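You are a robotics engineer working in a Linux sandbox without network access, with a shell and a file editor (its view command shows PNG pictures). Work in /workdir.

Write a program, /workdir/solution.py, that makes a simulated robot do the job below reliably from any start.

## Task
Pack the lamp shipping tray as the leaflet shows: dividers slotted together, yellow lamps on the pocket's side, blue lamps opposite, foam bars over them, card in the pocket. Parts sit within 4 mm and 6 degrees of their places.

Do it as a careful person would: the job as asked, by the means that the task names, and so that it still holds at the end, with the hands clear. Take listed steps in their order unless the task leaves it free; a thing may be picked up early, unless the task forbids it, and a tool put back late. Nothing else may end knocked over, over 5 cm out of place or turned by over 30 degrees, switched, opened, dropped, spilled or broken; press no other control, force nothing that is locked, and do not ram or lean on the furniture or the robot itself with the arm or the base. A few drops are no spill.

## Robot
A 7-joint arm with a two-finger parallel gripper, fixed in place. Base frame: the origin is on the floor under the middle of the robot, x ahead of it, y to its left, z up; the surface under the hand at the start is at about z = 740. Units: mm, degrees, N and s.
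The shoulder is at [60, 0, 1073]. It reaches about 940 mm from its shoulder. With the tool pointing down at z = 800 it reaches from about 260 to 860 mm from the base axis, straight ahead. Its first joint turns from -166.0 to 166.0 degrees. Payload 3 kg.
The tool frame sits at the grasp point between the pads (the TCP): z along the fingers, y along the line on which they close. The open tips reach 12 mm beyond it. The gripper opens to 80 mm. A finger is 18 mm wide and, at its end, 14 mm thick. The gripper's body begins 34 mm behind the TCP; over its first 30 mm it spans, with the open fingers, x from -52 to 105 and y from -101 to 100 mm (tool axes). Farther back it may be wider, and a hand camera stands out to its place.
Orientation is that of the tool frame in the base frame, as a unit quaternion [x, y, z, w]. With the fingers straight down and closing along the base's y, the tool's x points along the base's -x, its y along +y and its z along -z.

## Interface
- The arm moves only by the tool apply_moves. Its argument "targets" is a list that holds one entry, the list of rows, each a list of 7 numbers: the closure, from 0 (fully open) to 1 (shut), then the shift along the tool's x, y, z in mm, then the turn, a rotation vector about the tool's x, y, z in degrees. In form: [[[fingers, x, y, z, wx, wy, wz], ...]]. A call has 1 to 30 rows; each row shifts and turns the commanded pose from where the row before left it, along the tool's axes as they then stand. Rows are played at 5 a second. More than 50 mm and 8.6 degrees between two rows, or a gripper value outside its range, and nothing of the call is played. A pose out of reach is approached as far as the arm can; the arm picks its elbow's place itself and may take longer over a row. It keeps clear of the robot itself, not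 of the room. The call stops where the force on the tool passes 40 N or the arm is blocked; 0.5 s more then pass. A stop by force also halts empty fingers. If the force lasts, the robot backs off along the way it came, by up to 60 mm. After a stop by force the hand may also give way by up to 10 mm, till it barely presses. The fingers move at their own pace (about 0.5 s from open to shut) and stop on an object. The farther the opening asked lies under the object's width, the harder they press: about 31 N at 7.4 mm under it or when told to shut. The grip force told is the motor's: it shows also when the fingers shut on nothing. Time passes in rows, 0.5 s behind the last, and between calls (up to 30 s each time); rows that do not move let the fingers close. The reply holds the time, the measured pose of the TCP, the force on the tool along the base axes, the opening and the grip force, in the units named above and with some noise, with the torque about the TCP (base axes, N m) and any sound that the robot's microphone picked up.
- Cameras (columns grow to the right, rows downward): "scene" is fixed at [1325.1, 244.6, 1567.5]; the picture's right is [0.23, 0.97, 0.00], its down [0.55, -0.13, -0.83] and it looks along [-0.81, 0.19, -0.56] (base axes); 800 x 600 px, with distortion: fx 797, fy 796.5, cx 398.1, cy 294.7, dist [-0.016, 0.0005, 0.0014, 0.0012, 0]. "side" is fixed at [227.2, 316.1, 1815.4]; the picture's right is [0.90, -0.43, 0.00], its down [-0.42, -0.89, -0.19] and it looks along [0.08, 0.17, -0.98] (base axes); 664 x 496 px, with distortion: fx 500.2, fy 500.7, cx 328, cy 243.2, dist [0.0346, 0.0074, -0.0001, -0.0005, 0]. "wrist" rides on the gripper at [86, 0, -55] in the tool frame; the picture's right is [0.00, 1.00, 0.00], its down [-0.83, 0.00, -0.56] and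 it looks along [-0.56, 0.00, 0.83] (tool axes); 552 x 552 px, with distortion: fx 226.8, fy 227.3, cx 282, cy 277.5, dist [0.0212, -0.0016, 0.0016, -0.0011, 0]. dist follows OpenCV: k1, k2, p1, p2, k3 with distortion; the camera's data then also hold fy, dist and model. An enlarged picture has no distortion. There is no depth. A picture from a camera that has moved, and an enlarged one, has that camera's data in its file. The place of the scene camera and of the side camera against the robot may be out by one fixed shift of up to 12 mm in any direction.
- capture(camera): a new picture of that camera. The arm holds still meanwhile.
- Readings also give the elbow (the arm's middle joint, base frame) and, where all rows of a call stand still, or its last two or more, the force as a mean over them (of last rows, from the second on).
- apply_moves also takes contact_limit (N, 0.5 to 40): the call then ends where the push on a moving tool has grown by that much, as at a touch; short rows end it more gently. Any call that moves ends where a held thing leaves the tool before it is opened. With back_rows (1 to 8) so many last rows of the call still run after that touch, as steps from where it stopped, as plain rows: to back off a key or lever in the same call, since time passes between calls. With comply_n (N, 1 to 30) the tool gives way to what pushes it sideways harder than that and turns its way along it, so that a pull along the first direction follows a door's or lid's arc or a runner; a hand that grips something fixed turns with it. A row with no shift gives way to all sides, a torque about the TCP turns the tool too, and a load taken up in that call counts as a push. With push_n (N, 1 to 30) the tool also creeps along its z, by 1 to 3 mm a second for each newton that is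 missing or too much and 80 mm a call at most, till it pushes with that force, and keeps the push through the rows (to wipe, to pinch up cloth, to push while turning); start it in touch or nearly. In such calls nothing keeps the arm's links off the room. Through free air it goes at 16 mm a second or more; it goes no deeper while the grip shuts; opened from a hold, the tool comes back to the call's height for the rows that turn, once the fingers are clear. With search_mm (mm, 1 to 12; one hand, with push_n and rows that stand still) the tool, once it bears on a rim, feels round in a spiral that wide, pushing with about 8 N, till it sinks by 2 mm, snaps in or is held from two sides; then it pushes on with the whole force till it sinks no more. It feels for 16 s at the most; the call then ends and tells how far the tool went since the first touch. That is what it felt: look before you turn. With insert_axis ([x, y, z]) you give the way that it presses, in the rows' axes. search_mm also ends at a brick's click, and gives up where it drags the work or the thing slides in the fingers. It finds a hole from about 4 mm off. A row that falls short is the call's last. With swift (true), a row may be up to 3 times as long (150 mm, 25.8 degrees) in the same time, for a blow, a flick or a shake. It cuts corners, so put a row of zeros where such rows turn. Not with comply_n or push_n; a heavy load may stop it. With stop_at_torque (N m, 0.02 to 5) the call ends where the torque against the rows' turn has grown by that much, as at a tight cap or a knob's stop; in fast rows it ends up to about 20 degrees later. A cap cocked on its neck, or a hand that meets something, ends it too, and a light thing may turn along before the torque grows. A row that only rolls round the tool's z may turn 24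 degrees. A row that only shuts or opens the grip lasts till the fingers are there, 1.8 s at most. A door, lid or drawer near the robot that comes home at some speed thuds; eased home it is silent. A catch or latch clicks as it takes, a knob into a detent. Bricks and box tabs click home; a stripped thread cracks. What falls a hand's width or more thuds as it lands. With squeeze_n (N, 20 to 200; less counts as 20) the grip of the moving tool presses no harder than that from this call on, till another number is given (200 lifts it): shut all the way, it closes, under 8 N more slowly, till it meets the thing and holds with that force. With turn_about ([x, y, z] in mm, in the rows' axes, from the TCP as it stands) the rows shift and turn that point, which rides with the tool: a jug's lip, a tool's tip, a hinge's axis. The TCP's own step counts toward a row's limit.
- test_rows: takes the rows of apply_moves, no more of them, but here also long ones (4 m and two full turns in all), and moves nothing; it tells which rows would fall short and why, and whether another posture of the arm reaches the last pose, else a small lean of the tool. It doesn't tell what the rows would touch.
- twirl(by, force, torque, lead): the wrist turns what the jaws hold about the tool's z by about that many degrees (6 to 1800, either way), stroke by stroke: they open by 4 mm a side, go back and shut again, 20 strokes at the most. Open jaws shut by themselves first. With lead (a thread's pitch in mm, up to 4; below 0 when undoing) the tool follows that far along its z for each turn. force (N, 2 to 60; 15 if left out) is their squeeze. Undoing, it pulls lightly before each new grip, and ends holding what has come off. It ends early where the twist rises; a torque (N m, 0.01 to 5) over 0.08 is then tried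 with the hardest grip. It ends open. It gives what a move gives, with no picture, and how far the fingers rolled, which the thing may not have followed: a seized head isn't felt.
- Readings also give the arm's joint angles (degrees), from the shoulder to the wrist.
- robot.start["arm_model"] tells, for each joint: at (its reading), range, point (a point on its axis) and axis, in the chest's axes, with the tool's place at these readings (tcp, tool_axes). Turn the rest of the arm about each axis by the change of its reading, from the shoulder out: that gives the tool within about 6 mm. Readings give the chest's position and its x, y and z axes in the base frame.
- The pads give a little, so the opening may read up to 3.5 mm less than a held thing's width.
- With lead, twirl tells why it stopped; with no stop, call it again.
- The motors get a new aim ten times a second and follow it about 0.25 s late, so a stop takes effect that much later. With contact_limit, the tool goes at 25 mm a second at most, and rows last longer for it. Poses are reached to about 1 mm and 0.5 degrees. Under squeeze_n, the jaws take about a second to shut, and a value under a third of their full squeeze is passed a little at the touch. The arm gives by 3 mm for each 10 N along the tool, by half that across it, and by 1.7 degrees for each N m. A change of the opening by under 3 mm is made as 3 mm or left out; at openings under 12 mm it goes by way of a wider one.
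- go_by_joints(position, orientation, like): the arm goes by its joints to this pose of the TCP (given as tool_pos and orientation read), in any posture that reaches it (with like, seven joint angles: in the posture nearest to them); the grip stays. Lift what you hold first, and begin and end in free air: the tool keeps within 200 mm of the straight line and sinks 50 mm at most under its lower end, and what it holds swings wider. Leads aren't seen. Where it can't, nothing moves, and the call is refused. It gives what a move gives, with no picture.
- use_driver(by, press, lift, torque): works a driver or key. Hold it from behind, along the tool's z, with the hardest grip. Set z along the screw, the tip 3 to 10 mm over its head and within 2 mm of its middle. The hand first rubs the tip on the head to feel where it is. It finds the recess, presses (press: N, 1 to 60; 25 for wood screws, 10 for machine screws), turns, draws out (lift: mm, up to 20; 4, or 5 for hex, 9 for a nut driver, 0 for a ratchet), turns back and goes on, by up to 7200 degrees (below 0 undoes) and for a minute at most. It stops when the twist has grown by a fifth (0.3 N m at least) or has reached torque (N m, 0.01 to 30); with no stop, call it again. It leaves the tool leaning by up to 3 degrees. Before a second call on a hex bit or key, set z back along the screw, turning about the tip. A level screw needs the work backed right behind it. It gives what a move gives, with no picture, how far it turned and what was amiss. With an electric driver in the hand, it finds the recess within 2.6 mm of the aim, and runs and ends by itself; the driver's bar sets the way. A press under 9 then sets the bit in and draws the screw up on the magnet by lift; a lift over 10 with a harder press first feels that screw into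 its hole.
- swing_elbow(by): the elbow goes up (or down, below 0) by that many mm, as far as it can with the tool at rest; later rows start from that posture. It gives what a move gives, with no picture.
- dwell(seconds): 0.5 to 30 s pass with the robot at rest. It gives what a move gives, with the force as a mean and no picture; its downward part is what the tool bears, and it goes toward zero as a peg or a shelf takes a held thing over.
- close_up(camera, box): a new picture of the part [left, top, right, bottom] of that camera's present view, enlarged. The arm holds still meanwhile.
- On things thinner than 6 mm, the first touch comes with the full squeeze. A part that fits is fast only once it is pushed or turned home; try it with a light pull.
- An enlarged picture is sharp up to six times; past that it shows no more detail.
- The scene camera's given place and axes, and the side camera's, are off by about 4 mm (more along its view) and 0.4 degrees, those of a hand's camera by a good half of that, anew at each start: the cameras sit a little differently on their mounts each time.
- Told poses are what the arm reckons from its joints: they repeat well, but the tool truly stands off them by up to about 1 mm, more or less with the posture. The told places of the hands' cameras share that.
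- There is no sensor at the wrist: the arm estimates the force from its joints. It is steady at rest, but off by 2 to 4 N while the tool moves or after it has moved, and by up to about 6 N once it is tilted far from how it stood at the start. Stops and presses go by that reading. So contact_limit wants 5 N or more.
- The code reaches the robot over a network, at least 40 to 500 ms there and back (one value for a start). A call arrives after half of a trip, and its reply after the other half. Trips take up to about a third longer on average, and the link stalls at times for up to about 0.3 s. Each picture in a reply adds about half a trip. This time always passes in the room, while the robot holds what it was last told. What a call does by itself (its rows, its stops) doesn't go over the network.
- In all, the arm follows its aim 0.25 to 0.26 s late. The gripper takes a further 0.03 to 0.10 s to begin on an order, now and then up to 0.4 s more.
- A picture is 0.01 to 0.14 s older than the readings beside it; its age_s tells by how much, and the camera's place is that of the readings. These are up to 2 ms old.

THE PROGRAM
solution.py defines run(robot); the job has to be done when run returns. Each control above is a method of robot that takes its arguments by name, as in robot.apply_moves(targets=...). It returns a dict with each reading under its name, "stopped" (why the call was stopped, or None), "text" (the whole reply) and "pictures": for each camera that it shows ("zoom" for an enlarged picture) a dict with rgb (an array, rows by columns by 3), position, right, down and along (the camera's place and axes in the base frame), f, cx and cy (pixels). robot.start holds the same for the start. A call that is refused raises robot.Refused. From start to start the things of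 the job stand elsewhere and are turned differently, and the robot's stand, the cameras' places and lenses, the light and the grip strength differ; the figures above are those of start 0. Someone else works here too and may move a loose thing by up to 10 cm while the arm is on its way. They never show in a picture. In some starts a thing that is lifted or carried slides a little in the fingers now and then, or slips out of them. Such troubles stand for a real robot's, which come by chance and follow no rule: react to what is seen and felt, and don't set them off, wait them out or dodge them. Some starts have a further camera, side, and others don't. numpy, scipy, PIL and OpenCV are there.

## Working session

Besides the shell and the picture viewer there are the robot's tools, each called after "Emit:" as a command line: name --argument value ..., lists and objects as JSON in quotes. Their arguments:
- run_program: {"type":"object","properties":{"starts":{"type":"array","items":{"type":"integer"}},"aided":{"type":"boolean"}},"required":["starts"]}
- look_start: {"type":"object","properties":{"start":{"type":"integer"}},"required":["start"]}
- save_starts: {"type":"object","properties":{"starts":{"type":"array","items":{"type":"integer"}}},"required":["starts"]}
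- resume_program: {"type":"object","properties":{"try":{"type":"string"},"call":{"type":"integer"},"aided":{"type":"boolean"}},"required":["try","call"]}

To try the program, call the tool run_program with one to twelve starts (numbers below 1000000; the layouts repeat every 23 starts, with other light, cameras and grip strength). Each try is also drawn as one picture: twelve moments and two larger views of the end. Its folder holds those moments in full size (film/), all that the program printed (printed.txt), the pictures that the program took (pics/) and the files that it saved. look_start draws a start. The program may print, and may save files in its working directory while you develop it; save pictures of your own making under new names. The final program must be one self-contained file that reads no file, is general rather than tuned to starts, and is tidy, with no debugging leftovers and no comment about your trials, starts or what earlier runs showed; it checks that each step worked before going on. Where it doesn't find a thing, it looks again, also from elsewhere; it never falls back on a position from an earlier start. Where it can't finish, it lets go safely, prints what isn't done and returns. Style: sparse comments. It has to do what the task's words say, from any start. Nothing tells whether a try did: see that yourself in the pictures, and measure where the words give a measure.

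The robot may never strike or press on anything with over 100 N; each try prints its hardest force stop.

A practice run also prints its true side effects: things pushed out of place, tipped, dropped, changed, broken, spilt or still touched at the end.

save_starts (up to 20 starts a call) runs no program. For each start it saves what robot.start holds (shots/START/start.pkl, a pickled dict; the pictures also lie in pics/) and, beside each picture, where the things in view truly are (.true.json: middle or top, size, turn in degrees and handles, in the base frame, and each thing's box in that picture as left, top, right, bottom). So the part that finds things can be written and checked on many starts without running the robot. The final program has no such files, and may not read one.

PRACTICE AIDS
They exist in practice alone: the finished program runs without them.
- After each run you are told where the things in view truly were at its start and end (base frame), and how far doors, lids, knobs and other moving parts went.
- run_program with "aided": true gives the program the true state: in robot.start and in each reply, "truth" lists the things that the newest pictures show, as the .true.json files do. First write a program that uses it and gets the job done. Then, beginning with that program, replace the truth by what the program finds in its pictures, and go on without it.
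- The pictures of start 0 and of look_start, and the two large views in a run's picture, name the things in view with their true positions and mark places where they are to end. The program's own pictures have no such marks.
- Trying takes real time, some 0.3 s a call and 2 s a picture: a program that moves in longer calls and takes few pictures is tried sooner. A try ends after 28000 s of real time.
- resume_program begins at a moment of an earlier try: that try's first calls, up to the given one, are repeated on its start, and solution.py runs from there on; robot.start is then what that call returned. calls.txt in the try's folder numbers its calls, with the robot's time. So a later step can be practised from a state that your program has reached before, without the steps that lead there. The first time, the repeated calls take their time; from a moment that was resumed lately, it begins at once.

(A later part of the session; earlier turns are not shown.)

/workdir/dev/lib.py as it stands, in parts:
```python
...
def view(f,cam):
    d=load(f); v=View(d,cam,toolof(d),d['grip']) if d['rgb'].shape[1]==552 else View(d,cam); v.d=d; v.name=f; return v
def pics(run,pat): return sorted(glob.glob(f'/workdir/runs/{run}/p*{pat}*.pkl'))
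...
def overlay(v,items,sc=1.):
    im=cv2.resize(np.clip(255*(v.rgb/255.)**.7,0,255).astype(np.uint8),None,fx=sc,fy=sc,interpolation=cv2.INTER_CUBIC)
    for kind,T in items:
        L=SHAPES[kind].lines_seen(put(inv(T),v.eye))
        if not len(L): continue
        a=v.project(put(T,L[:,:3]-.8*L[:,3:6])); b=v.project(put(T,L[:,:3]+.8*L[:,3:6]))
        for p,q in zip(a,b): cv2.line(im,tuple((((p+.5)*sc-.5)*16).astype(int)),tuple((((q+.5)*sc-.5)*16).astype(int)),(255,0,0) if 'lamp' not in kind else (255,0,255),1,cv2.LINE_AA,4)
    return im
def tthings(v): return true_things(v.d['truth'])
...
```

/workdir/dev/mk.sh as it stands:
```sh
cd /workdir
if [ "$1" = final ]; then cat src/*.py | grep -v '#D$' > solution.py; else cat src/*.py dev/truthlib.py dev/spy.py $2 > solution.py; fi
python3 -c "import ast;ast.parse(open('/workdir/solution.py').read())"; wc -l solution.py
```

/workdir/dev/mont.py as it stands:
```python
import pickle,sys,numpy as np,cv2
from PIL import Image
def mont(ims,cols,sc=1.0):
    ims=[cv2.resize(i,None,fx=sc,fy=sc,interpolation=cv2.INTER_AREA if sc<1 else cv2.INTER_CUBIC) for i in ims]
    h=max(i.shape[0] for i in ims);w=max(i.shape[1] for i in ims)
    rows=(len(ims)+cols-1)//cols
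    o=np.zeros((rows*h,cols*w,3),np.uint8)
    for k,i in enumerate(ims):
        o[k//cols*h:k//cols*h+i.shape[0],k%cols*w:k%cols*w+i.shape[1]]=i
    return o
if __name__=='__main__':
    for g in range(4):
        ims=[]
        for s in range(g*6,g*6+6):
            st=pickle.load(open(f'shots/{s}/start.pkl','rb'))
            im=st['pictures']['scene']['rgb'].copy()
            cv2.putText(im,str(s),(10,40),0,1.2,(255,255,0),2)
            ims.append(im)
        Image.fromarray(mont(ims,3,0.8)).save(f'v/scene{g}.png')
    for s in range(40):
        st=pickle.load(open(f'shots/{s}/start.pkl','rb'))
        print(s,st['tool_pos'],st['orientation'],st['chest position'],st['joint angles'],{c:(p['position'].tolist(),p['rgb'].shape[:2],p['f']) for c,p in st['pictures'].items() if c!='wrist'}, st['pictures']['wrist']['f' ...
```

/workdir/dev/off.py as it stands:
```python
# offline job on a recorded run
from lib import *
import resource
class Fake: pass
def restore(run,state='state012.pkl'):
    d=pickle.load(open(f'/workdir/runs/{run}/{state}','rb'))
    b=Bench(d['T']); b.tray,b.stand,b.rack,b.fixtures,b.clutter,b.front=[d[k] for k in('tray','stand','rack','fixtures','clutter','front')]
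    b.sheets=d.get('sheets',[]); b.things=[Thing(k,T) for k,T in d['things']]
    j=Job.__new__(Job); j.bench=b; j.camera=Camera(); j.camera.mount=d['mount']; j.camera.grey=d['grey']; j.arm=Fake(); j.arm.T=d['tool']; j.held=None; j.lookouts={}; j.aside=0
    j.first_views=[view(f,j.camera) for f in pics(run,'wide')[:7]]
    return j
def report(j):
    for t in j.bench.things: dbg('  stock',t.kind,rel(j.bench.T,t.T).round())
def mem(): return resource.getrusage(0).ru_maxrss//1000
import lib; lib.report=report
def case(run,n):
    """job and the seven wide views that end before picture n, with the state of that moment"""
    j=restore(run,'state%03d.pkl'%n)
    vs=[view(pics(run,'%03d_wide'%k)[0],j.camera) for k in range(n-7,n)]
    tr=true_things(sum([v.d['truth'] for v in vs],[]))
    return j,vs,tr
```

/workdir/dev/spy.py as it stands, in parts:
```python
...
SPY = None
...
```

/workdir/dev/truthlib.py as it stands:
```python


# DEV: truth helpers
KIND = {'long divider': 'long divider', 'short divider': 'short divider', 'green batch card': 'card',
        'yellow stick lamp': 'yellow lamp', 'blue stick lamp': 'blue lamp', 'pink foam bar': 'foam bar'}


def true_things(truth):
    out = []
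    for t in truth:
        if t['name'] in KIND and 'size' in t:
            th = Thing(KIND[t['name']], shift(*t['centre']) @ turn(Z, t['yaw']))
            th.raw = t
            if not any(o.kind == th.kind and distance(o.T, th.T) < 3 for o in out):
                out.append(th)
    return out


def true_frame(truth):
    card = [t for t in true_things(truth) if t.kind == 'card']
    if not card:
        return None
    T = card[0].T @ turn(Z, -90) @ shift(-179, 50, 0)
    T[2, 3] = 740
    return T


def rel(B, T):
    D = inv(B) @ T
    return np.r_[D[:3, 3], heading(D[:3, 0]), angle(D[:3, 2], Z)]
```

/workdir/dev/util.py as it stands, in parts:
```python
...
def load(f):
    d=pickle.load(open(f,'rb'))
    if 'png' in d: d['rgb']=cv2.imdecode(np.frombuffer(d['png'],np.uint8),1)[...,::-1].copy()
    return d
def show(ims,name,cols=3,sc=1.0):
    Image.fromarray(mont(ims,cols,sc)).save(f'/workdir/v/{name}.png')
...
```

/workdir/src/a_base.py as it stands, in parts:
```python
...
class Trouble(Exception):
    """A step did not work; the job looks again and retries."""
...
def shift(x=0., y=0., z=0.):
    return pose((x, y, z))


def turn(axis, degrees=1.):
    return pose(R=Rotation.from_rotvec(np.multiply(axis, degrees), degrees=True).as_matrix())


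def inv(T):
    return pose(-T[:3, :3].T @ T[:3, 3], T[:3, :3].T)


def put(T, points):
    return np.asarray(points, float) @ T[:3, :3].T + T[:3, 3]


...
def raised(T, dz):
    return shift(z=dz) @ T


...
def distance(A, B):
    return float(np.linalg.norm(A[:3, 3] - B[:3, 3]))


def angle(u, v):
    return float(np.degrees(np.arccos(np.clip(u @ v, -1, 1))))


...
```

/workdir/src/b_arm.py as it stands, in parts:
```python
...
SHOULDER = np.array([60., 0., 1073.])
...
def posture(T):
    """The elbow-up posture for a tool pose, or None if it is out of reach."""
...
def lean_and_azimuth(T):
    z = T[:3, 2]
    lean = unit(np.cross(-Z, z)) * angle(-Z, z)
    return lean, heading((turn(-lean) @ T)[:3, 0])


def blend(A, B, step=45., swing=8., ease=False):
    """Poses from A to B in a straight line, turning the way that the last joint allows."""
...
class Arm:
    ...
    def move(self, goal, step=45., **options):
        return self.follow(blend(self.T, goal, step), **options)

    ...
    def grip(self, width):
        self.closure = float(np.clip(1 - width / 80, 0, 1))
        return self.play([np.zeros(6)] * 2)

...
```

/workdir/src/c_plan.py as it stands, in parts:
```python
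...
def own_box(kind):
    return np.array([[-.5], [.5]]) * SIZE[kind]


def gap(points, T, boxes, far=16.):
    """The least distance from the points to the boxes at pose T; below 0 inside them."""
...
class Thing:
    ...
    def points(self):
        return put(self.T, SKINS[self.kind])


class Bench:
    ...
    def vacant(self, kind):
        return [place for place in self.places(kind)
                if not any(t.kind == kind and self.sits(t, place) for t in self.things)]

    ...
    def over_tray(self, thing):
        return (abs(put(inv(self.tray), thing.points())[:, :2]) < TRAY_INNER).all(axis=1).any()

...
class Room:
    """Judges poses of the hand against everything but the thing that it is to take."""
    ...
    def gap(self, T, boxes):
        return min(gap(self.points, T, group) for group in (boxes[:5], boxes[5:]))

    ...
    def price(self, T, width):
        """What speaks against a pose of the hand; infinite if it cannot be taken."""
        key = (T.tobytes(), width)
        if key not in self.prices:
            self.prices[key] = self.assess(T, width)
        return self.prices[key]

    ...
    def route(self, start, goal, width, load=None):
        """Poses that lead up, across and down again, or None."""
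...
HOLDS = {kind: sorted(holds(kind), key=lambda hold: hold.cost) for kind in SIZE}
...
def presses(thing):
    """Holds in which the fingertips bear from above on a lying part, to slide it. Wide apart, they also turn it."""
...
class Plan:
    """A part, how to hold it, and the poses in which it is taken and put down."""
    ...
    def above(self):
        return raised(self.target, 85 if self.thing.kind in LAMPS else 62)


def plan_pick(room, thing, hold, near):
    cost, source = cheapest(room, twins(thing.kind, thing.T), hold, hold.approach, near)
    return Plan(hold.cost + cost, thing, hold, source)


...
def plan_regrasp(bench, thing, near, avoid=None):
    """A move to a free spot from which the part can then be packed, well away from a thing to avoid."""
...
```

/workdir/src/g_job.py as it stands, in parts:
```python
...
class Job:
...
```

```bash
cd /workdir && cat > dev/lay2.py <<'EOF'


# DEV: lays lamps down and forces the rarer moves
_travel, _undone, _stock, _choose = Job.travel, Job.undone, Job.take_stock, Job.choose
D = dict(n=0, rng=None, last=None, force=None)
TRIES_PER_PART = 6


def travel(self, goal, load=None):
    if D['rng'] is None:
        D['rng'] = np.random.default_rng(int(self.robot.start['pictures']['scene']['rgb'].sum()))
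    key = load and (load[0], len(self.bench.vacant(load[0])))
    if load and load[0] == 'blue lamp' and key != D['last']:
        D['last'] = key
        rng, b, G = D['rng'], self.bench, load[1]
        room = Room(b)
        for _ in range(3000):
            p, a = (rng.uniform(-480, 200), rng.uniform(-230, 130)), rng.uniform(0, 360)
            lying = b.T @ shift(*p, 16) @ turn(Z, a) @ turn(Y, 90)
            T = b.T @ shift(*p, 0) @ turn(Z, a) @ shift(-45, 0, 11) @ turn(Y, 35) @ shift(z=57) @ turn(Z, rng.choice([0, 180]))
            if (gap(room.points[room.points[:, 2] > 742], lying, own_box('blue lamp')[None], 60) > 45 and not b.over_tray(Thing('blue lamp', lying))
                    and room.price(T @ G, 60) < 20 and room.route(self.arm.T, raised(T, 50) @ G, 32, load)):
                break
        _travel(self, raised(T, 50) @ G, load)
        self.arm.move(T @ G, 10)
        self.arm.grip(70)
        self.arm.move(self.arm.T @ shift(z=-70))
        self.held = None
        D['n'] += 1
        D['force'] = D['n']
        print('DROP', rel(b.T, lying).round())
        raise Trouble('laid')
    _travel(self, goal, load)


def choose(self, kind):
    b = self.bench
    lying = [t for t in b.loose(kind) if t.tilt > 60]
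    if lying and D['force']:
        mode, D['force'], th = D['force'] % 4, None, lying[0]
        room = Room(b, th)
        if mode == 0:
            picks = [plan_pick(room, Thing(kind, th.T), h, self.arm.T) for h in HOLDS[kind] if abs(h.G[0, 3]) > 1]
            saved = HOLDS[kind]
            HOLDS[kind] = [h for h in saved if abs(h.G[0, 3]) > 1]
            real = Room.assess
            Room.assess = lambda s, T, w: real(s, T, w) + (300 if abs(T[2, 1]) < .2 and distance(T, th.T) < 60 else 0)
            HOLDS[kind] += [h for h in saved if h.final and h.cost < 10]
            plan = plan_regrasp(b, th, self.arm.T)
            Room.assess, HOLDS[kind] = real, saved
            if plan:
                print('FORCED shallow', plan.hold.G[:3, 3], (plan.source @ plan.hold.G)[2, :3])
                return plan
        else:
            want = {1: (32, 0), 2: (12, 14), 3: (32, 30)}[mode]
            hs = [h for h in presses(th) if h.width == want[0] and abs(angle((th.T @ h.G)[:3, 2], -Z) - want[1]) < 2]
            pivot = shift(*put(th.T, 15 * Z))
            for h in hs:
                for s in (1, -1):
                    T = th.T @ shift(z=70 * s) if mode == 2 else pivot @ turn(Z, 50 * s) @ inv(pivot) @ th.T
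                    if all(np.isfinite(room.price(raised(P @ h.G, 1), h.width)) for P in (th.T, T)) and gap(room.points[room.points[:, 2] > 744], T, own_box(kind)[None]) > 8:
                        print('FORCED slide', mode)
                        return Plan(0, th, h, th.T, T)
        print('FORCED none', mode)
    if lying:
        loose = b.loose
        first = []
        b.loose = lambda k: lying[:1] if k == kind and len(first) < 2 and not first.append(1) else loose(k)
        try:
            return _choose(self, kind)
        finally:
            del b.loose
    return _choose(self, kind)


def stock(self, views):
    for t in true_things(SPY.seen):
        if t.raw['tilt'] > 4:
            print('  TRUE', t.kind, rel(self.bench.T, t.T)[:4].round(), t.raw['tilt'])
    _stock(self, views)


Job.travel, Job.take_stock, Job.choose = travel, stock, choose
Job.undone = lambda self: [k for k in _undone(self) if k in ('blue lamp',)]
EOF
sh dev/mk.sh dev dev/lay2.py; cat dev/dsum.sh
```

```text
2104 solution.py
cd /workdir; for d in runs/$1_start*; do echo "== $d"; grep -E "DROP|TRUE|slid|rests.*tilt [0-9]*.9|Looking|Stopped|MOVED|STAGE|missing \{'|stop@|END|Not packed|down \([^0]|down \(0, [^0]|Error|line |stock.*tilt ([1-9][0-9]*/|[0-9]*/[1-9][0-9]|[0-9]*/[3-9])" $d/printed.txt | grep -v "dropped" | sed 's/ real.*\]//; s/  */ /g' | cut -c1-${2:-150} | head -${3:-40}; done
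```

Emit:
run_program --starts '[23,25,27,38]' --aided true

```text
start 23: the program ran to its end; ended at 909 s after 520 calls; force stops 1, the hardest at 40 N; side effects: none; picture: runs/027_start23/film.png
truly, at the start (base frame, mm): long divider middle [669.0, 552.0, 765.0], turned 88.0 degrees; short divider middle [532.0, 570.0, 771.0], turned 90.0 degrees; short divider middle [565.0, 570.0, 771.0], turned 90.0 degrees; short divider middle [598.0, 570.0, 771.0], turned 90.0 degrees; green batch card middle [499.0, 570.0, 783.0], turned 90.0 degrees; yellow stick lamp middle [148.0, 733.0, 797.0], turned -103.0 degrees; yellow stick lamp middle [-9.0, 763.0, 797.0], turned -6.0 degrees; yellow stick lamp middle [129.0, 386.0, 797.0], turned 116.0 degrees; yellow stick lamp middle [81.0, 758.0, 797.0], turned 162.0 degrees; pink foam bar middle [291.0, 392.0, 749.0], turned 175.0 degrees; blue stick lamp middle [-35.0, 566.0, 797.0], turned 39.0 degrees; blue stick lamp middle [-19.0, 675.0, 797.0], turned 0.0 degrees; blue stick lamp middle [52.0, 601.0, 805.0], turned 0.0 degrees; blue stick lamp middle [-34.0, 439.0, 797.0], turned -53.0 degrees; pink foam bar middle [341.0, 483.0, 749.0], turned -1.0 degrees; remote middle [727.0, 435.0, 748.0], turned -3.0 degrees
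truly, at the end (base frame, mm): long divider middle [669.0, 552.0, 765.0], turned 88.0 degrees; short divider middle [532.0, 570.0, 771.0], turned 90.0 degrees; short divider middle [565.0, 570.0, 771.0], turned 90.0 degrees; short divider middle [598.0, 570.0, 771.0], turned 90.0 degrees; green batch card middle [499.0, 570.0, 783.0], turned 90.0 degrees; yellow stick lamp middle [148.0, 733.0, 797.0], turned -103.0 degrees; yellow stick lamp middle [-9.0, 763.0, 797.0], turned -6.0 degrees; yellow stick lamp middle [129.0, 386.0, 797.0], turned 116.0 degrees; yellow stick lamp middle [81.0, 758.0, 797.0], turned 162.0 degrees; pink foam bar middle [291.0, 392.0, 749.0], turned 175.0 degrees; blue stick lamp middle [-154.0, 410.0, 755.0], turned -69.0 degrees; blue stick lamp middle [240.0, 652.0, 803.0], turned 0.0 degrees; blue stick lamp middle [348.0, 652.0, 803.0], turned -15.0 degrees; blue stick lamp middle [43.0, 406.0, 755.0], turned 63.0 degrees; pink foam bar middle [341.0, 483.0, 749.0], turned -1.0 degrees; lamp shipping tray middle [320.0, 615.0, 775.0], turned 0.0 degrees

start 25: the program ran to its end; ended at 938 s after 458 calls; force stops 0; side effects: none; picture: runs/027_start25/film.png
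truly, at the start (base frame, mm): long divider middle [632.0, 236.0, 765.0], turned 42.0 degrees; short divider middle [496.0, 310.0, 771.0], turned 45.0 degrees; short divider middle [520.0, 286.0, 771.0], turned 45.0 degrees; short divider middle [543.0, 263.0, 771.0], turned 45.0 degrees; green batch card middle [473.0, 333.0, 783.0], turned 45.0 degrees; yellow stick lamp middle [138.0, 537.0, 805.0], turned -45.0 degrees; yellow stick lamp middle [-10.0, 585.0, 797.0], turned 142.0 degrees; yellow stick lamp middle [226.0, 624.0, 805.0], turned -45.0 degrees; yellow stick lamp middle [24.0, 523.0, 797.0], turned -13.0 degrees; pink foam bar middle [163.0, 409.0, 749.0], turned -46.0 degrees; blue stick lamp middle [175.0, 488.0, 797.0], turned 83.0 degrees; blue stick lamp middle [283.0, 817.0, 797.0], turned -99.0 degrees; blue stick lamp middle [365.0, 702.0, 797.0], turned -51.0 degrees; blue stick lamp middle [96.0, 716.0, 797.0], turned 176.0 degrees; pink foam bar middle [312.0, 370.0, 749.0], turned -42.0 degrees; lamp shipping tray middle [379.0, 492.0, 775.0], turned -45.0 degrees
truly, at the end (base frame, mm): long divider middle [632.0, 236.0, 765.0], turned 42.0 degrees; short divider middle [496.0, 310.0, 771.0], turned 45.0 degrees; short divider middle [520.0, 286.0, 771.0], turned 45.0 degrees; short divider middle [543.0, 263.0, 771.0], turned 45.0 degrees; green batch card middle [473.0, 333.0, 783.0], turned 45.0 degrees; yellow stick lamp middle [138.0, 537.0, 805.0], turned -45.0 degrees; yellow stick lamp middle [-10.0, 585.0, 797.0], turned 142.0 degrees; yellow stick lamp middle [226.0, 624.0, 805.0], turned -45.0 degrees; yellow stick lamp middle [24.0, 523.0, 797.0], turned -13.0 degrees; pink foam bar middle [149.0, 404.0, 749.0],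 turned -57.0 degrees; blue stick lamp middle [348.0, 575.0, 803.0], turned 8.0 degrees; blue stick lamp middle [424.0, 499.0, 803.0], turned 132.0 degrees; blue stick lamp middle [463.0, 460.0, 803.0], turned 73.0 degrees; blue stick lamp middle [386.0, 537.0, 803.0], turned 146.0 degrees; pink foam bar middle [272.0, 332.0, 749.0], turned -59.0 degrees; lamp shipping tray middle [379.0, 492.0, 775.0], turned -45.0 degrees

start 27: the program ran to its end; ended at 1135 s after 662 calls; force stops 0; side effects: ship blue1 on the floor; picture: runs/027_start27/film.png
truly, at the start (base frame, mm): long divider middle [811.0, 218.0, 765.0], turned 46.0 degrees; short divider middle [673.0, 274.0, 771.0], turned 45.0 degrees; short divider middle [697.0, 251.0, 771.0], turned 45.0 degrees; short divider middle [720.0, 228.0, 771.0], turned 45.0 degrees; green batch card middle [650.0, 298.0, 783.0], turned 45.0 degrees; yellow stick lamp middle [540.0, 740.0, 797.0], turned -166.0 degrees; yellow stick lamp middle [230.0, 635.0, 797.0], turned 69.0 degrees; yellow stick lamp middle [333.0, 441.0, 797.0], turned -175.0 degrees; yellow stick lamp middle [439.0, 748.0, 797.0], turned -106.0 degrees; pink foam bar middle [417.0, 291.0, 749.0], turned -41.0 degrees; blue stick lamp middle [220.0, 466.0, 797.0], turned -19.0 degrees; blue stick lamp middle [267.0, 422.0, 797.0], turned -153.0 degrees; blue stick lamp middle [419.0, 815.0, 797.0], turned 112.0 degrees; blue stick lamp middle [170.0, 539.0, 797.0], turned 116.0 degrees; pink foam bar middle [484.0, 339.0, 749.0], turned -49.0 degrees
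truly, at the end (base frame, mm): long divider middle [811.0, 218.0, 765.0], turned 46.0 degrees; short divider middle [673.0, 274.0, 771.0], turned 45.0 degrees; short divider middle [697.0, 251.0, 771.0], turned 45.0 degrees; short divider middle [720.0, 228.0, 771.0], turned 45.0 degrees; green batch card middle [650.0, 298.0, 783.0], turned 45.0 degrees; yellow stick lamp middle [540.0, 740.0, 797.0], turned -166.0 degrees; yellow stick lamp middle [230.0, 635.0, 797.0], turned 69.0 degrees; yellow stick lamp middle [288.0, 424.0, 754.0], turned 110.0 degrees; yellow stick lamp middle [439.0, 748.0, 797.0], turned -106.0 degrees; pink foam bar middle [452.0, 255.0, 749.0], turned -40.0 degrees; blue stick lamp middle [563.0, 502.0, 803.0], turned 112.0 degrees; blue stick lamp middle [-233.0, 280.0, 15.0], turned -51.0 degrees; blue stick lamp middle [640.0, 426.0, 803.0], turned -29.0 degrees; blue stick lamp middle [525.0, 540.0, 803.0], turned -78.0 degrees; pink foam bar middle [495.0, 333.0, 749.0], turned -50.0 degrees; splitter middle [864.0, 190.0, 748.0], turned -41.0 degrees

start 38: the program ran to its end; ended at 898 s after 529 calls; force stops 0; side effects: ship blue0 on the floor; picture: runs/027_start38/film.png
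truly, at the start (base frame, mm): long divider middle [690.0, 159.0, 765.0], turned 40.0 degrees; short divider middle [567.0, 239.0, 771.0], turned 45.0 degrees; short divider middle [590.0, 216.0, 771.0], turned 45.0 degrees; short divider middle [614.0, 192.0, 771.0], turned 45.0 degrees; green batch card middle [544.0, 262.0, 783.0], turned 45.0 degrees; yellow stick lamp middle [388.0, 667.0, 797.0], turned 67.0 degrees; yellow stick lamp middle [97.0, 475.0, 797.0], turned -6.0 degrees; yellow stick lamp middle [112.0, 577.0, 797.0], turned 55.0 degrees; yellow stick lamp middle [139.0, 642.0, 797.0], turned -154.0 degrees; pink foam bar middle [216.0, 329.0, 749.0], turned 127.0 degrees; blue stick lamp middle [213.0, 667.0, 797.0], turned -170.0 degrees; blue stick lamp middle [206.0, 556.0, 805.0], turned -45.0 degrees; blue stick lamp middle [400.0, 788.0, 797.0], turned -82.0 degrees; blue stick lamp middle [293.0, 644.0, 805.0], turned -45.0 degrees; pink foam bar middle [333.0, 325.0, 749.0], turned -45.0 degrees; lamp shipping tray middle [450.0, 422.0, 775.0], turned -45.0 degrees
truly, at the end (base frame, mm): long divider middle [690.0, 159.0, 765.0], turned 40.0 degrees; short divider middle [567.0, 239.0, 771.0], turned 45.0 degrees; short divider middle [590.0, 216.0, 771.0], turned 45.0 degrees; short divider middle [614.0, 192.0, 771.0], turned 45.0 degrees; green batch card middle [544.0, 262.0, 783.0], turned 45.0 degrees; yellow stick lamp middle [388.0, 667.0, 797.0], turned 67.0 degrees; yellow stick lamp middle [97.0, 475.0, 797.0], turned -6.0 degrees; yellow stick lamp middle [112.0, 577.0, 797.0], turned 55.0 degrees; yellow stick lamp middle [139.0, 642.0, 797.0], turned -154.0 degrees; pink foam bar middle [216.0, 329.0, 749.0],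 turned 127.0 degrees; blue stick lamp middle [429.0, 130.0, 15.0], turned 176.0 degrees; blue stick lamp middle [419.0, 505.0, 803.0], turned -45.0 degrees; blue stick lamp middle [533.0, 390.0, 803.0], turned 8.0 degrees; blue stick lamp middle [496.0, 429.0, 803.0], turned 57.0 degrees; pink foam bar middle [333.0, 325.0, 749.0], turned -45.0 degrees; driver middle [687.0, 83.0, 749.0], turned -43.0 degrees
```

```bash
cd /workdir && sed -i 's/DROP|TRUE|/DROP|FORCED|TRUE|/' dev/dsum.sh && sh dev/dsum.sh 027 170 60
```

```text
== runs/027_start23
DROP [ 177. -226. 16. 36. 90.]
Looking again: laid
 TRUE blue lamp [ 191. -235. 16. -62.] 90
 stock blue lamp [ 189. -235. 16. -152. 90.] err[-1.5 0.5 0. ] tilt 90/90
FORCED slide 1
blue lamp STAGE SLIDE cost 0 G [-28. 0. 15.] [-69. -69. 69.] from [ 189. -235. 16. -152. 90.] to [ 199. -242. 16. -102. 90.] [call 95 p21 t153
 slid None rise -0.2 [2.6 0.4 6. ] [ 202.9 -226.4 43.8 167.5 179.4]
blue lamp STAGE cost 45 G [ 0. 0. 32.] [-0. 68. 0.] from [ 195. -241. 16. 74. 90.] to [ 200. -239. 57. -60. 0.] [call 105 p24 t199
DROP [-479. -219. 16. -7. 90.]
Looking again: laid
 TRUE blue lamp [-466. -188. 15. 100.] 89
 missing {'blue lamp': 1} front -274.0 [call 201 p41 t335
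 stock blue lamp [-468. -188. 16. -171. 90.] err[-1.3 -0.9 1. ] tilt 90/89
FORCED none 2
blue lamp STAGE cost 124 G [ 6. 0. -43.] [-0. 68. 0.] from [-468. -188. 16. 11. 90.] to [ 320. -239. 57. -90. 0.] [call 246 p51 t407
Looking again: the blue lamp is not where it was
 TRUE blue lamp [ 311. -183. 16. -169.] 91
 stock blue lamp [ 310. -183. 16. -78. 90.] err[-0.1 0.1 0. ] tilt 90/91
blue lamp STAGE cost 110 G [ 6. 0. -43.] [-0. 80. 0.] from [ 310. -183. 16. 113. 90.] to [ 200. -239. 57. -90. 0.] [call 329 p67 t540
 stop@344: stopped in row 3: the force on the tool passed its limit at 40 N (the [-0.5 -0.6 0.2]
DROP [-450. -210. 16. -162. 90.]
Looking again: laid
 TRUE blue lamp [-473. -210. 15. -69.] 89
 TRUE blue lamp [-291. -225. 16. 71.] 90
 stock blue lamp [-294. -225. 16. -19. 90.] err[-2.4 0. 0. ] tilt 90/90
 stock blue lamp [-473. -209. 16. 19. 90.] err[0.9 0.2 1. ] tilt 90/89
FORCED none 3
blue lamp STAGE cost 176 G [6. 0. 5.] [-0. 80. 0.] from [-294. -225. 16. 158. 90.] to [-360. -239. 57. -120. 0.] [call 382 p76 t637
Looking again: no free way for the blue lamp
 TRUE blue lamp [-473. -210. 15. -69.] 89
 TRUE blue lamp [-291. -225. 16. 71.] 90
 stock blue lamp [-294. -225. 16. -20. 90.] err[-2.1 -0.3 0. ] tilt 90/90
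 stock blue lamp [408. -58. 16. 89. 90.] err[379. -90. -47.] tilt 90/0
blue lamp STAGE cost 168 G [ 6. 0. -43.] [-0. 68. 0.] from [-294. -225. 16. 132. 90.] to [-500. -239. 57. -120. 0.] [call 425 p85 t713
Looking again: no free way for the blue lamp
 TRUE blue lamp [-473. -210. 15. -69.] 89
 TRUE blue lamp [-291. -225. 16. 71.] 90
 stock blue lamp [-294. -225. 16. 161. 90.] err[-2.4 -0.1 0. ] tilt 90/90
 stock blue lamp [-473. -209. 16. 19. 90.] err[0.5 0.1 1. ] tilt 90/89
blue lamp STAGE cost 182 G [-6. 0. 32.] [ -0. -90. 0.] from [-294. -225. 16. 71. 90.] to [-340. -59. 57. 0. 0.] [call 471 p94 t793
 stop@484: stopped in row 4: the held thing left the tool; the commanded pose is [ 0.8 -0.3 0.8]
Looking again: stopped in row 4: the held thing left the tool; the commanded pose is now the measured one
 TRUE blue lamp [-473. -210. 15. -69.] 89
 TRUE blue lamp [-276. -214. 15. 63.] 89
 stock blue lamp [-278. -213. 16. -26. 90.] err[-1.4 0.2 1. ] tilt 90/89
 stock blue lamp [-472. -209. 16. 19. 90.] err[1.2 0.3 1. ] tilt 90/89
blue lamp STAGE cost 167 G [0. 0. 5.] [-0. 90. 0.] from [-278. -213. 16. 125. 90.] to [ 180. -239. 57. -90. 0.] [call 518 p103 t874
Looking again: no free way
Not packed: 2 x blue lamp
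END [call 520 p103 t909
== runs/027_start25
DROP [ 198. -216. 16. 6. 90.]
Looking again: laid
 TRUE blue lamp [ 217. -216. 16. -69.] 90
 stock blue lamp [ 216. -216. 16. 21. 90.] err[-1.5 0.3 0. ] tilt 90/90
FORCED slide 1
blue lamp STAGE SLIDE cost 0 G [-28. 0. 15.] [ 69. -69. -69.] from [ 216. -216. 16. 21. 90.] to [ 225. -225. 16. 71. 90.] [call 97 p21 t174
 slid None rise -0.3 [-0.4 0.8 7.8] [ 230.6 -209.2 43.8 -19.5 179.6]
blue lamp STAGE cost 109 G [-6. 0. 32.] [ -0. -90. 0.] from [ 226. -224. 16. 70. 90.] to [ 300. -160. 57. 150. 0.] [call 108 p24 t221
DROP [ 173. -219. 16. 29. 90.]
Looking again: laid
 TRUE blue lamp [ 173. -206. 15. -58.] 89
 stock blue lamp [ 172. -205. 16. -147. 90.] err[-1.1 0.2 1. ] tilt 90/89
FORCED slide 2
blue lamp STAGE SLIDE cost 0 G [-29.8 -5.8 -0. ] [ 62. -79. -79.] from [ 172. -205. 16. -147. 90.] to [ 113. -243. 16. -147. 90.] [call 205 p41 t395
 slid None rise -0.8 [ 3.3 -0.3 8.5] [ 117.2 -247.8 44.7 -57.2 166.2]
blue lamp STAGE cost 90 G [ 0. 0. 32.] [-0. 55. 0.] from [ 115. -244. 16. 35. 90.] to [ 320. -200. 57. -30. 0.] [call 218 p44 t444
DROP [124. -94. 16. -32. 90.]
Looking again: laid
 TRUE blue lamp [ 244. -177. 15. 78.] 89
 TRUE blue lamp [ 67. -123. 14. -108.] 88
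 stock blue lamp [ 245. -176. 16. 169. 90.] err[0.9 0.9 1. ] tilt 90/89
 stock blue lamp [ 66. -122. 16. -22. 90.] err[-1.1 1.6 2. ] tilt 90/88
FORCED none 3
blue lamp STAGE cost 162 G [ 6. 0. -43.] [-0. 68. 0.] from [ 245. -176. 16. -101. 90.] to [ 460. -240. 57. -90. 0.] [call 311 p61 t615
blue lamp STAGE cost 193 G [-6. 0. 32.] [ -0. -80. 0.] from [ 66. -122. 16. 68. 90.] to [ 220. -160. 57. 180. 0.] [call 336 p65 t694
Looking again: no free way
END [call 458 p86 t938
== runs/027_start27
DROP [-350. -226. 16. 174. 90.]
Looking again: laid
 TRUE blue lamp [-342. -212. 16. 79.] 90
 stock blue lamp [-342. -214. 16. 170. 90.] err[ 0.8 -1.5 0. ] tilt 90/90
FORCED none 1
blue lamp STAGE cost 133 G [-6. 0. 5.] [ -0. -90. 0.] from [-342. -214. 16. 80. 90.] to [-340. -219. 57. 30. 0.] [call 93 p21 t158
DROP [-133. -183. 16. -84. 90.]
Looking again: laid
 TRUE yellow lamp [-166. -215. 14. 155.] 88
 TRUE blue lamp [ -74. -176. 16. 6.] 90
 TRUE blue lamp [-433. -685. -725. -6.] 89
 stock blue lamp [ -73. -176. 16. -85. 90.] err[ 0.4 -0.6 0. ] tilt 90/90
 stock blue lamp [-663. 218. 60. 52. 45.] err[-314. 63.9 3. ] tilt 45/0
 stock yellow lamp [-165. -216. 16. 62. 90.] err[ 0.8 -0.5 2. ] tilt 90/88
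FORCED slide 2
blue lamp STAGE SLIDE cost 0 G [-29.8 5.8 0. ] [-62. -79. 79.] from [ -73. -176. 16. -85. 90.] to [ -67. -246. 16. -85. 90.] [call 197 p38 t338
 slid None rise -2.0 [0.5 0. 5. ] [ -59.9 -243.9 39.9 5.4 166. ]
 rests e0.49 c0.53 [ 0. 17.3 -7.4 0. 0.6] err[ 1. -1.8 0. ] tilt 90/91 true err[-15.5 -10.9 0. ] tilt 90/91
blue lamp STAGE cost 94 G [-6. 0. 32.] [ -0. -90. 0.] from [ -50. -237. 16. -84. 90.] to [-320. -240. 57. 0. 0.] [call 211 p41 t385
DROP [-235. 15. 16. -153. 90.]
Looking again: laid
 TRUE yellow lamp [-166. -215. 14. 155.] 88
 TRUE blue lamp [-433. -685. -725. -6.] 89
 TRUE blue lamp [-235. 15. 50. -50.] 89
 stock blue lamp [-235. 14. 50. 41. 90.] err[ 0.3 -1.9 0. ] tilt 90/89
 stock blue lamp [409. -58. 11. -99. 93.] err[436.4 -92.2 -51.8] tilt 93/0
 stock yellow lamp [-165. -216. 16. 62. 90.] err[ 1. -0.6 2. ] tilt 90/88
FORCED none 3
blue lamp STAGE cost 73 G [-6. 0. 32.] [ -0. -90. 0.] from [-235. 14. 50. 41. 90.] to [-340. -219. 57. 0. 0.] [call 316 p58 t540
blue lamp STAGE cost 174 G [ 6. 0. -43.] [-0. 90. 0.] from [409. -58. 11. 81. 93.] to [ 520. -239. 57. -90. 0.] [call 341 p62 t609
Looking again: the blue lamp is not where it was
 TRUE yellow lamp [-166. -215. 14. 155.] 88
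 TRUE blue lamp [-433. -685. -725. -6.] 89
 stock blue lamp [407. -60. 16. 89. 90.] err[434.2 -93.7 -47. ] tilt 90/0
 stock yellow lamp [-165. -216. 16. -118. 90.] err[ 1.1 -0.6 2. ] tilt 90/88
blue lamp STAGE cost 98 G [ 6. 0. 32.] [-0. 90. 0.] from [ 407. -60. 16. -120. 90.] to [ 460. -239. 57. -90. 0.] [call 382 p70 t661
 MOVED by [-29.1 1. -12.1 -46.8 59.7] err[ 433.4 -106.7 -17.9] tilt 31/0
Looking again: the blue lamp is not where it was
 TRUE yellow lamp [-166. -215. 14. 155.] 88
 TRUE blue lamp [-433. -685. -725. -6.] 89
 stock blue lamp [-664. 219. 60. 53. 45.] err[-584.2 184.1 -3.4] tilt 45/0
 stock yellow lamp [-165. -216. 16. -117. 90.] err[ 0.9 -0.5 2. ] tilt 90/88
Looking again: no blue lamp within reach
 TRUE yellow lamp [-166. -215. 14. 155.] 88
 TRUE blue lamp [-433. -685. -725. -6.] 89
 stock blue lamp [407. -59. 16. 88. 90.] err[324.7 -94.1 -47. ] tilt 90/1
 stock yellow lamp [-165. -216. 16. 63. 90.] err[ 0.8 -0.5 2. ] tilt 90/88
blue lamp STAGE cost 99 G [ 6. 0. 32.] [-0. 90. 0.] from [ 407. -59. 16. -121. 90.] to [ 460. -239. 57. -90. 0.] [call 504 p92 t868
Looking again: the blue lamp is not where it was
 TRUE yellow lamp [-166. -215. 14. 155.] 88
 TRUE blue lamp [-433. -685. -725. -6.] 89
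 stock yellow lamp [-165. -216. 16. -118. 90.] err[ 0.8 -0.7 2. ] tilt 90/88
 missing {'blue lamp': 1} front -274.5 [call 553 p101 t952
 stock yellow lamp [-165. -216. 16. -118. 90.] err[ 0.8 -0.7 2. ] tilt 90/88
 missing {'blue lamp': 1} front -274.5 [call 610 p111 t1039
Looking again: no blue lamp in sight
 TRUE yellow lamp [-166. -215. 14. 155.] 88
 TRUE blue lamp [-433. -685. -725. -6.] 89
 stock blue lamp [409. -58. 11. -32. 92.] err[326.6 -93.1 -51.9] tilt 92/1
 stock yellow lamp [-165. -216. 14. 173. 88.] err[ 0.7 -1.2 -0. ] tilt 88/88
== runs/027_start38
DROP [ 174. -224. 16. 42. 90.]
Looking again: laid
 TRUE blue lamp [ 170. -229. 14. -41.] 88
 stock blue lamp [ 169. -230. 16. 45. 90.] err[-1.4 -0.7 2. ] tilt 90/88
FORCED slide 1
blue lamp STAGE SLIDE cost 0 G [-28. -0. 15.] [-69. -69. 69.] from [ 169. -230. 16. 45. 90.] to [ 181. -235. 16. 95. 90.] [call 91 p21 t151
Looking again: the blue lamp is not where it was
 TRUE blue lamp [ 170. -229. 14. -41.] 88
 stock blue lamp [ 169. -230. 16. 45. 90.] err[-1.2 -0.8 2. ] tilt 90/88
blue lamp STAGE cost 67 G [ 0. 0. 32.] [-0. 68. 0.] from [ 169. -230. 16. -137. 90.] to [ 300. -239. 57. -45. 0.] [call 132 p30 t230
DROP [ 167. -229. 16. 100. 90.]
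Looking again: laid
 TRUE blue lamp [ 191. -224. -725. -139.] 89
 missing {'blue lamp': 1} front -274.0 [call 230 p47 t400
 missing {'blue lamp': 1} front -274.0 [call 280 p57 t479
Looking again: no free way
 TRUE blue lamp [ 191. -224. -725. -139.] 89
 missing {'blue lamp': 1} front -274.0 [call 357 p70 t603
 missing {'blue lamp': 1} front -274.0 [call 408 p80 t683
Looking again: no blue lamp in sight
 TRUE blue lamp [ 191. -224. -725. -139.] 89
 missing {'blue lamp': 1} front -274.0 [call 462 p91 t767
 stock blue lamp [ 405. -56. 17. -151. 101.] err[324.2 -89.9 -45.9] tilt 101/0
FORCED slide 2
blue lamp STAGE SLIDE cost 0 G [-26.3 14.2 -5.5] [-80. -73. 64.] from [ 405. -56. 17. -151. 101.] to [ 404. -125. 30. -151. 101.] [call 512 p101 t846
blue lamp STAGE cost 88 G [ 6. 0. 32.] [-0. 90. 0.] from [406. -57. 16. 4. 90.] to [ 520. -239. 57. -90. 0.] [call 514 p102 t867
 MOVED by [-32.3 -4.3 -6.3 -51.8 60.8] err[328.9 -98.8 -14.7] tilt 29/0
Looking again: the blue lamp is not where it was
Not packed: 1 x blue lamp
END [call 529 p107 t898
```

```bash
cd /workdir && grep -h "       blue lamp \[ *4[01][0-9]\. \|       blue lamp \[-66\|       blue lamp \[-47[0-9]" runs/027_start*/printed.txt | sort | uniq -c | sort -k1,1nr | head -40; grep -n -A8 "FORCED slide 1" runs/027_start38/printed.txt | cut -c1-180; ls runs/027_start38 | head -40 | tr '\n' ' '
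```

```text
      2        blue lamp [ 401.  -53.   13. -121.  109.] e0.20 c0.72
      2        blue lamp [401. -52.  16.   1.  90.] e0.20 c0.64
      2        blue lamp [401. -52.  16.   1.  90.] e0.20 c0.65
      2        blue lamp [401. -52.  16.   1.  90.] e0.20 c0.67
      2        blue lamp [403. -57.  16. 105.  90.] e0.31 c0.62
      2        blue lamp [406. -57.  14. -68. 106.] e0.41 c0.65
      2        blue lamp [408. -58.  16.  90.  90.] e0.40 c0.62
      1        blue lamp [ 400.  -50.   13. -165.  111.] e0.26 c0.67
      1        blue lamp [ 400.  -50.   13. -165.  111.] e0.27 c0.64
      1        blue lamp [ 400.  -51.   13. -158.  111.] e0.26 c0.60
      1        blue lamp [ 400.  -51.   13. -165.  111.] e0.25 c0.66
      1        blue lamp [ 400.  -51.   13. -170.  111.] e0.27 c0.64
      1        blue lamp [ 400.  -51.   14. -167.  111.] e0.27 c0.64
      1        blue lamp [ 400.  -51.   14. -169.  110.] e0.27 c0.65
      1        blue lamp [ 400.  -52.   11. -166.  107.] e0.25 c0.55
      1        blue lamp [ 400.  -52.   14. -154.  105.] e0.24 c0.69
      1        blue lamp [ 400.  -52.   16. -179.   90.] e0.20 c0.58
      1        blue lamp [ 400.  -53.   12. -148.  105.] e0.27 c0.56
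      1        blue lamp [ 400.  -53.   13. -153.  105.] e0.25 c0.57
      1        blue lamp [ 400.  -57.   16. -157.   90.] e0.14 c0.68
      1        blue lamp [ 400.  -58.   16. -157.   90.] e0.14 c0.69
      1        blue lamp [ 400.  -71.   16. -178.   90.] e0.21 c0.51
      1        blue lamp [ 400.  -72.   16. -161.   90.] e0.16 c0.39
      1        blue lamp [ 400. -101.   57.   -0.    0.] e0.23 c0.15
      1        blue lamp [ 401.  -50.   12. -163.  110.] e0.27 c0.67
      1        blue lamp [ 401.  -51.   13. -161.  113.] e0.24 c0.69
      1        blue lamp [ 401.  -52.   10. -161.  107.] e0.27 c0.57
      1        blue lamp [ 401.  -52.   11. -166.  106.] e0.27 c0.60
      1        blue lamp [ 401.  -53.   16. -180.   90.] e0.20 c0.60
      1        blue lamp [ 401.  -54.   12. -118.  106.] e0.20 c0.72
      1        blue lamp [ 401.  -54.   13. -119.  106.] e0.20 c0.72
      1        blue lamp [ 401.  -55.   11. -113.  106.] e0.19 c0.72
      1        blue lamp [ 401.  -55.   13. -115.  106.] e0.20 c0.72
      1        blue lamp [ 401.  -57.   16. -157.   90.] e0.13 c0.68
      1        blue lamp [ 401.  -57.   16. -157.   90.] e0.14 c0.66
      1        blue lamp [ 401.  -57.   16. -157.   90.] e0.14 c0.67
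      1        blue lamp [ 401.  -71.   12. -171.  110.] e0.25 c0.61
      1        blue lamp [ 401.  -71.   16. -180.   90.] e0.20 c0.53
      1        blue lamp [ 402.  -50.   11. -136.  111.] e0.27 c0.64
      1        blue lamp [ 402.  -54.   11. -118.  106.] e0.20 c0.73
135:FORCED slide 1
136-blue lamp STAGE SLIDE cost 0 G [-28.  -0.  15.] [-69. -69.  69.] from [ 169. -230.   16.   45.   90.] to [ 181. -235.   16.   95.   90.] [call 91 p21 t151 real 216 cpu 90 499MB
137-   look e0.68 c0.56 shift [ 0. -0.  0.] err[-1.3 -0.7  2. ] tilt 90/88
138-   look e0.28 c0.59 shift [ 0.  -0.4  0.2] err[-0.9 -0.9  2. ] tilt 90/88
139-       blue lamp [ 156. -212.   56.   60.   31.] e0.40 c0.49
140-       blue lamp [ 147. -215.   49.   60.   40.] e0.46 c0.42
141-Looking again: the blue lamp is not where it was
142-[call 97 p23 t190 real 223 cpu 91 499MB]
143-  TRUE blue lamp [ 170. -229.   14.  -41.] 88
calls.txt film film.png p000_wide.pkl p001_wide.pkl p002_wide.pkl p003_wide.pkl p004_wide.pkl p005_wide.pkl p006_wide.pkl p007_cal.pkl p008_cal.pkl p009_cal.pkl p010_cal.pkl p011_cal.pkl p012_pre_blue_lamp.pkl p013_low_blue_lamp.pkl p014_wide.pkl p015_wide.pkl p016_wide.pkl p017_wide.pkl p018_wide.pkl p019_wide.pkl p020_wide.pkl p021_pre_blue_lamp.pkl p022_low_blue_lamp.pkl p023_wide.pkl p024_wide.pkl p025_wide.pkl p026_wide.pkl p027_wide.pkl p028_wide.pkl p029_wide.pkl p030_pre_blue_lamp.pkl p031_low_blue_lamp.pkl p032_hand_blue_lamp.pkl p033_post_blue_lamp.pkl p034_pre_blue_lamp.pkl p035_low_blue_lamp.pkl p036_hand_blue_lamp.pkl 
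```

```bash
cd /workdir/dev && cat > m5.py <<'EOF'
from off import *
j=restore('027_start38'); ims=[]
for pat in ('022_low','021_pre'):
    v=view(pics('027_start38',pat)[0],j.camera); tt=[t for t in tthings(v) if t.kind=='blue lamp' and t.raw['tilt']>50]
    ims.append(cv2.resize(overlay(v,[(t.kind,t.T) for t in tt]),(480,480)))
v=view(pics('027_start38','005_wide')[0],j.camera); ims.append(cv2.resize(overlay(v,[]),(480,480)))
j=restore('027_start23'); 
v=view(pics('027_start23','005_wide')[0],j.camera); ims.append(cv2.resize(overlay(v,[]),(480,480)))
show(np.vstack([np.hstack(ims[:2]),np.hstack(ims[2:])]),'m5')
EOF
python3 m5.py; cat util.py | head -20; cat truthlib.py
```

```text
import pickle,numpy as np,cv2,sys
from PIL import Image
sys.path.insert(0,'/workdir/dev')
from mont import mont
def load(f):
    d=pickle.load(open(f,'rb'))
    if 'png' in d: d['rgb']=cv2.imdecode(np.frombuffer(d['png'],np.uint8),1)[...,::-1].copy()
    return d
def show(ims,name,cols=3,sc=1.0):
    Image.fromarray(mont(ims,cols,sc)).save(f'/workdir/v/{name}.png')
from scipy.spatial.transform import Rotation as Rot
class Cam0:
    def __init__(s,d,fix=np.zeros(6)):
        s.rgb=d['rgb']; R=np.array([d['right'],d['down'],d['along']],float)
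        u,_,vt=np.linalg.svd(R); R=u@vt
        s.p=np.array(d['position'],float)+R.T@fix[:3]
        s.R=Rot.from_rotvec(fix[3:],degrees=True).as_matrix().T@R
        s.f=d['f']; s.fy=d.get('fy',d['f']); s.cx=d['cx']; s.cy=d['cy']; s.dist=np.array(d.get('dist',[0]*5),float)
    def project(s,P):
        q=(np.asarray(P,float)-s.p)@s.R.T


# DEV: truth helpers
KIND = {'long divider': 'long divider', 'short divider': 'short divider', 'green batch card': 'card',
        'yellow stick lamp': 'yellow lamp', 'blue stick lamp': 'blue lamp', 'pink foam bar': 'foam bar'}


def true_things(truth):
    out = []
    for t in truth:
        if t['name'] in KIND and 'size' in t:
            th = Thing(KIND[t['name']], shift(*t['centre']) @ turn(Z, t['yaw']))
            th.raw = t
            if not any(o.kind == th.kind and distance(o.T, th.T) < 3 for o in out):
                out.append(th)
    return out


def true_frame(truth):
    card = [t for t in true_things(truth) if t.kind == 'card']
    if not card:
        return None
    T = card[0].T @ turn(Z, -90) @ shift(-179, 50, 0)
    T[2, 3] = 740
    return T


def rel(B, T):
    D = inv(B) @ T
    return np.r_[D[:3, 3], heading(D[:3, 0]), angle(D[:3, 2], Z)]Traceback (most recent call last):
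  File "/workdir/dev/m5.py", line 9, in <module>
    show(np.vstack([np.hstack(ims[:2]),np.hstack(ims[2:])]),'m5')
    ~~~~^^^^^^^^^^^^^^^^^^^^^^^^^^^^^^^^^^^^^^^^^^^^^^^^^^^^^^^^^
  File "/workdir/dev/util.py", line 10, in show
    Image.fromarray(mont(ims,cols,sc)).save(f'/workdir/v/{name}.png')
                    ~~~~^^^^^^^^^^^^^
  File "/workdir/dev/mont.py", line 9, in mont
    o[k//cols*h:k//cols*h+i.shape[0],k%cols*w:k%cols*w+i.shape[1]]=i
    ~^^^^^^^^^^^^^^^^^^^^^^^^^^^^^^^^^^^^^^^^^^^^^^^^^^^^^^^^^^^^^
ValueError: could not broadcast input array from shape (960,3) into shape (960,3,3)
```

View /workdir/v/m5.png

```text
The path /workdir/v/m5.png does not exist. Please provide a valid path.
```

```bash
cd /workdir/dev && sed -i "s/^show(.*/show(ims,'m5',2)/" m5.py && python3 m5.py
```

```text
(no output)
```

View /workdir/v/m5.png

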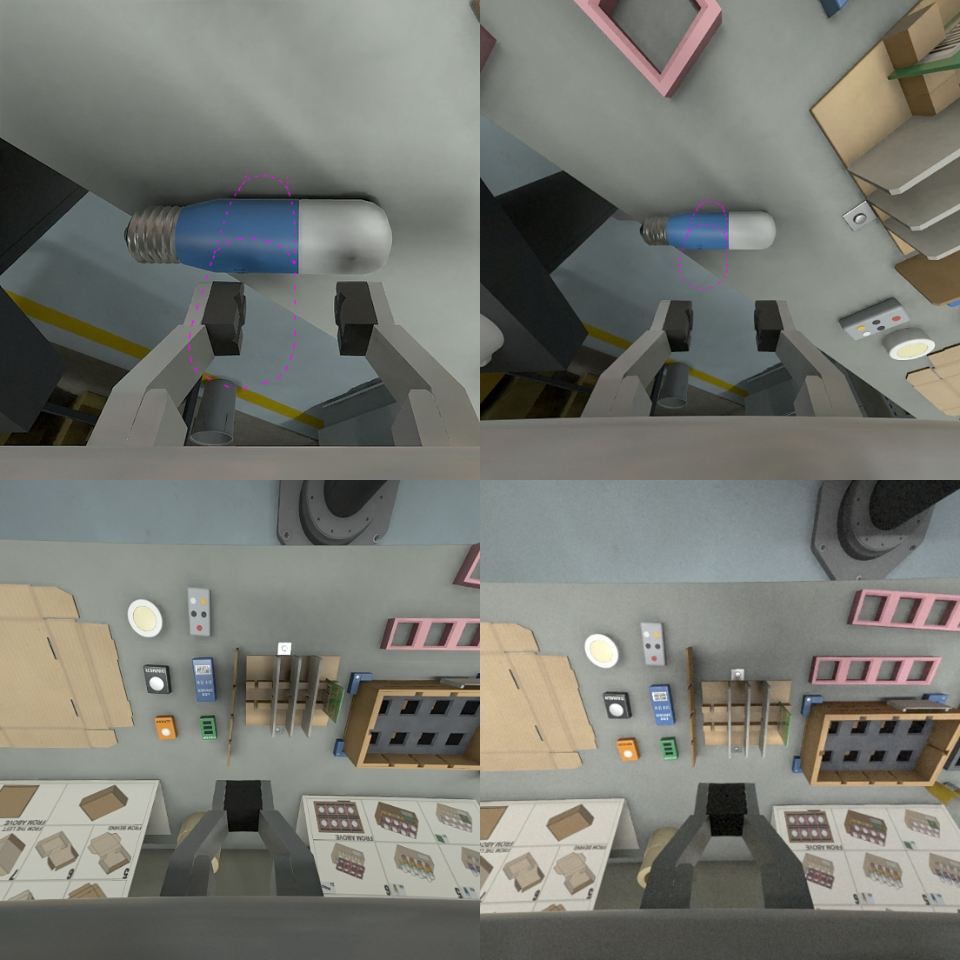

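```bash
cd /workdir/dev && ls ../runs/027_start23/*.pkl | grep state; cat > m6.py <<'EOF'
from mc import *
j=restore('027_start23','state076.pkl'); b=j.bench
th=[t for t in b.things if t.kind=='blue lamp' and t.tilt>50 and rel(b.T,t.T)[0]>-350][0]
p=plan_regrasp(b,th,j.arm.T); G=p.hold.G
print(p.cost,G[:3,3],rel(b.T,p.source),rel(b.T,p.target),put(inv(b.T),SHOULDER))
A,B=raised(p.source@G,150),raised(p.above@G,60)
print(Room(b,th).route(p.source@G,p.above@G,32,(th.kind,G)) is not None)
for T in [A]+blend(A,B,25):
    q=posture(T); l,a=lean_and_azimuth(T)
    print(rel(b.T,T)[:3].round(),l.round(),round(a),q and {k:round(float(q[k])) for k in('twist','bend','roll','stretch')})
EOF
python3 m6.py
```

```text
../runs/027_start23/state012.pkl
../runs/027_start23/state021.pkl
../runs/027_start23/state041.pkl
../runs/027_start23/state051.pkl
../runs/027_start23/state067.pkl
../runs/027_start23/state076.pkl
../runs/027_start23/state085.pkl
../runs/027_start23/state094.pkl
../runs/027_start23/state103.pkl
../runs/027_start23/state_end.pkl
176.10628883130667 [6. 0. 5.] [-293.79 -224.65   16.    158.25   90.  ] [-360. -239.   57. -120.    0.] [-259.78 -619.7   333.  ]
False
[-289. -226.  172.] [ 3.  9. -0.] 161 {'twist': 19, 'bend': 29, 'roll': 96, 'stretch': 299}
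[-294. -227.  174.] [ 8.  6. -0.] 166 {'twist': 14, 'bend': 22, 'roll': 96, 'stretch': 281}
[-299. -229.  177.] [12.  3. -0.] 172 {'twist': 5, 'bend': 16, 'roll': 100, 'stretch': 265}
[-304. -230.  179.] [16. -0.  0.] 177 {'twist': -2, 'bend': 10, 'roll': 102, 'stretch': 251}
[-309. -231.  181.] [21. -4.  0.] -178 None
[-314. -232.  184.] [25. -7.  0.] -173 None
[-319. -233.  186.] [ 30. -10.   0.] -167 {'twist': -84, 'bend': 11, 'roll': -200, 'stretch': 273}
[-324. -235.  188.] [ 34. -14.   0.] -162 {'twist': -95, 'bend': 16, 'roll': -192, 'stretch': 277}
[-328. -236.  191.] [ 38. -17.   0.] -157 {'twist': -100, 'bend': 22, 'roll': -190, 'stretch': 272}
[-333. -237.  193.] [ 43. -20.   0.] -152 {'twist': -105, 'bend': 29, 'roll': -188, 'stretch': 269}
[-338. -238.  195.] [ 47. -23.   0.] -146 {'twist': -105, 'bend': 36, 'roll': -190, 'stretch': 262}
[-343. -239.  198.] [ 52. -27.   0.] -141 {'twist': -107, 'bend': 44, 'roll': -190, 'stretch': 260}
[-348. -241.  200.] [ 56. -30.   0.] -136 {'twist': -107, 'bend': 51, 'roll': -192, 'stretch': 257}
[-353. -242.  202.] [ 61. -33.   0.] -130 {'twist': -106, 'bend': 59, 'roll': -196, 'stretch': 254}
[-358. -243.  205.] [ 65. -37.   0.] -125 {'twist': -105, 'bend': 67, 'roll': -198, 'stretch': 256}
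[-363. -244.  207.] [ 69. -40.   0.] -120 {'twist': -104, 'bend': 74, 'roll': -200, 'stretch': 261}
```

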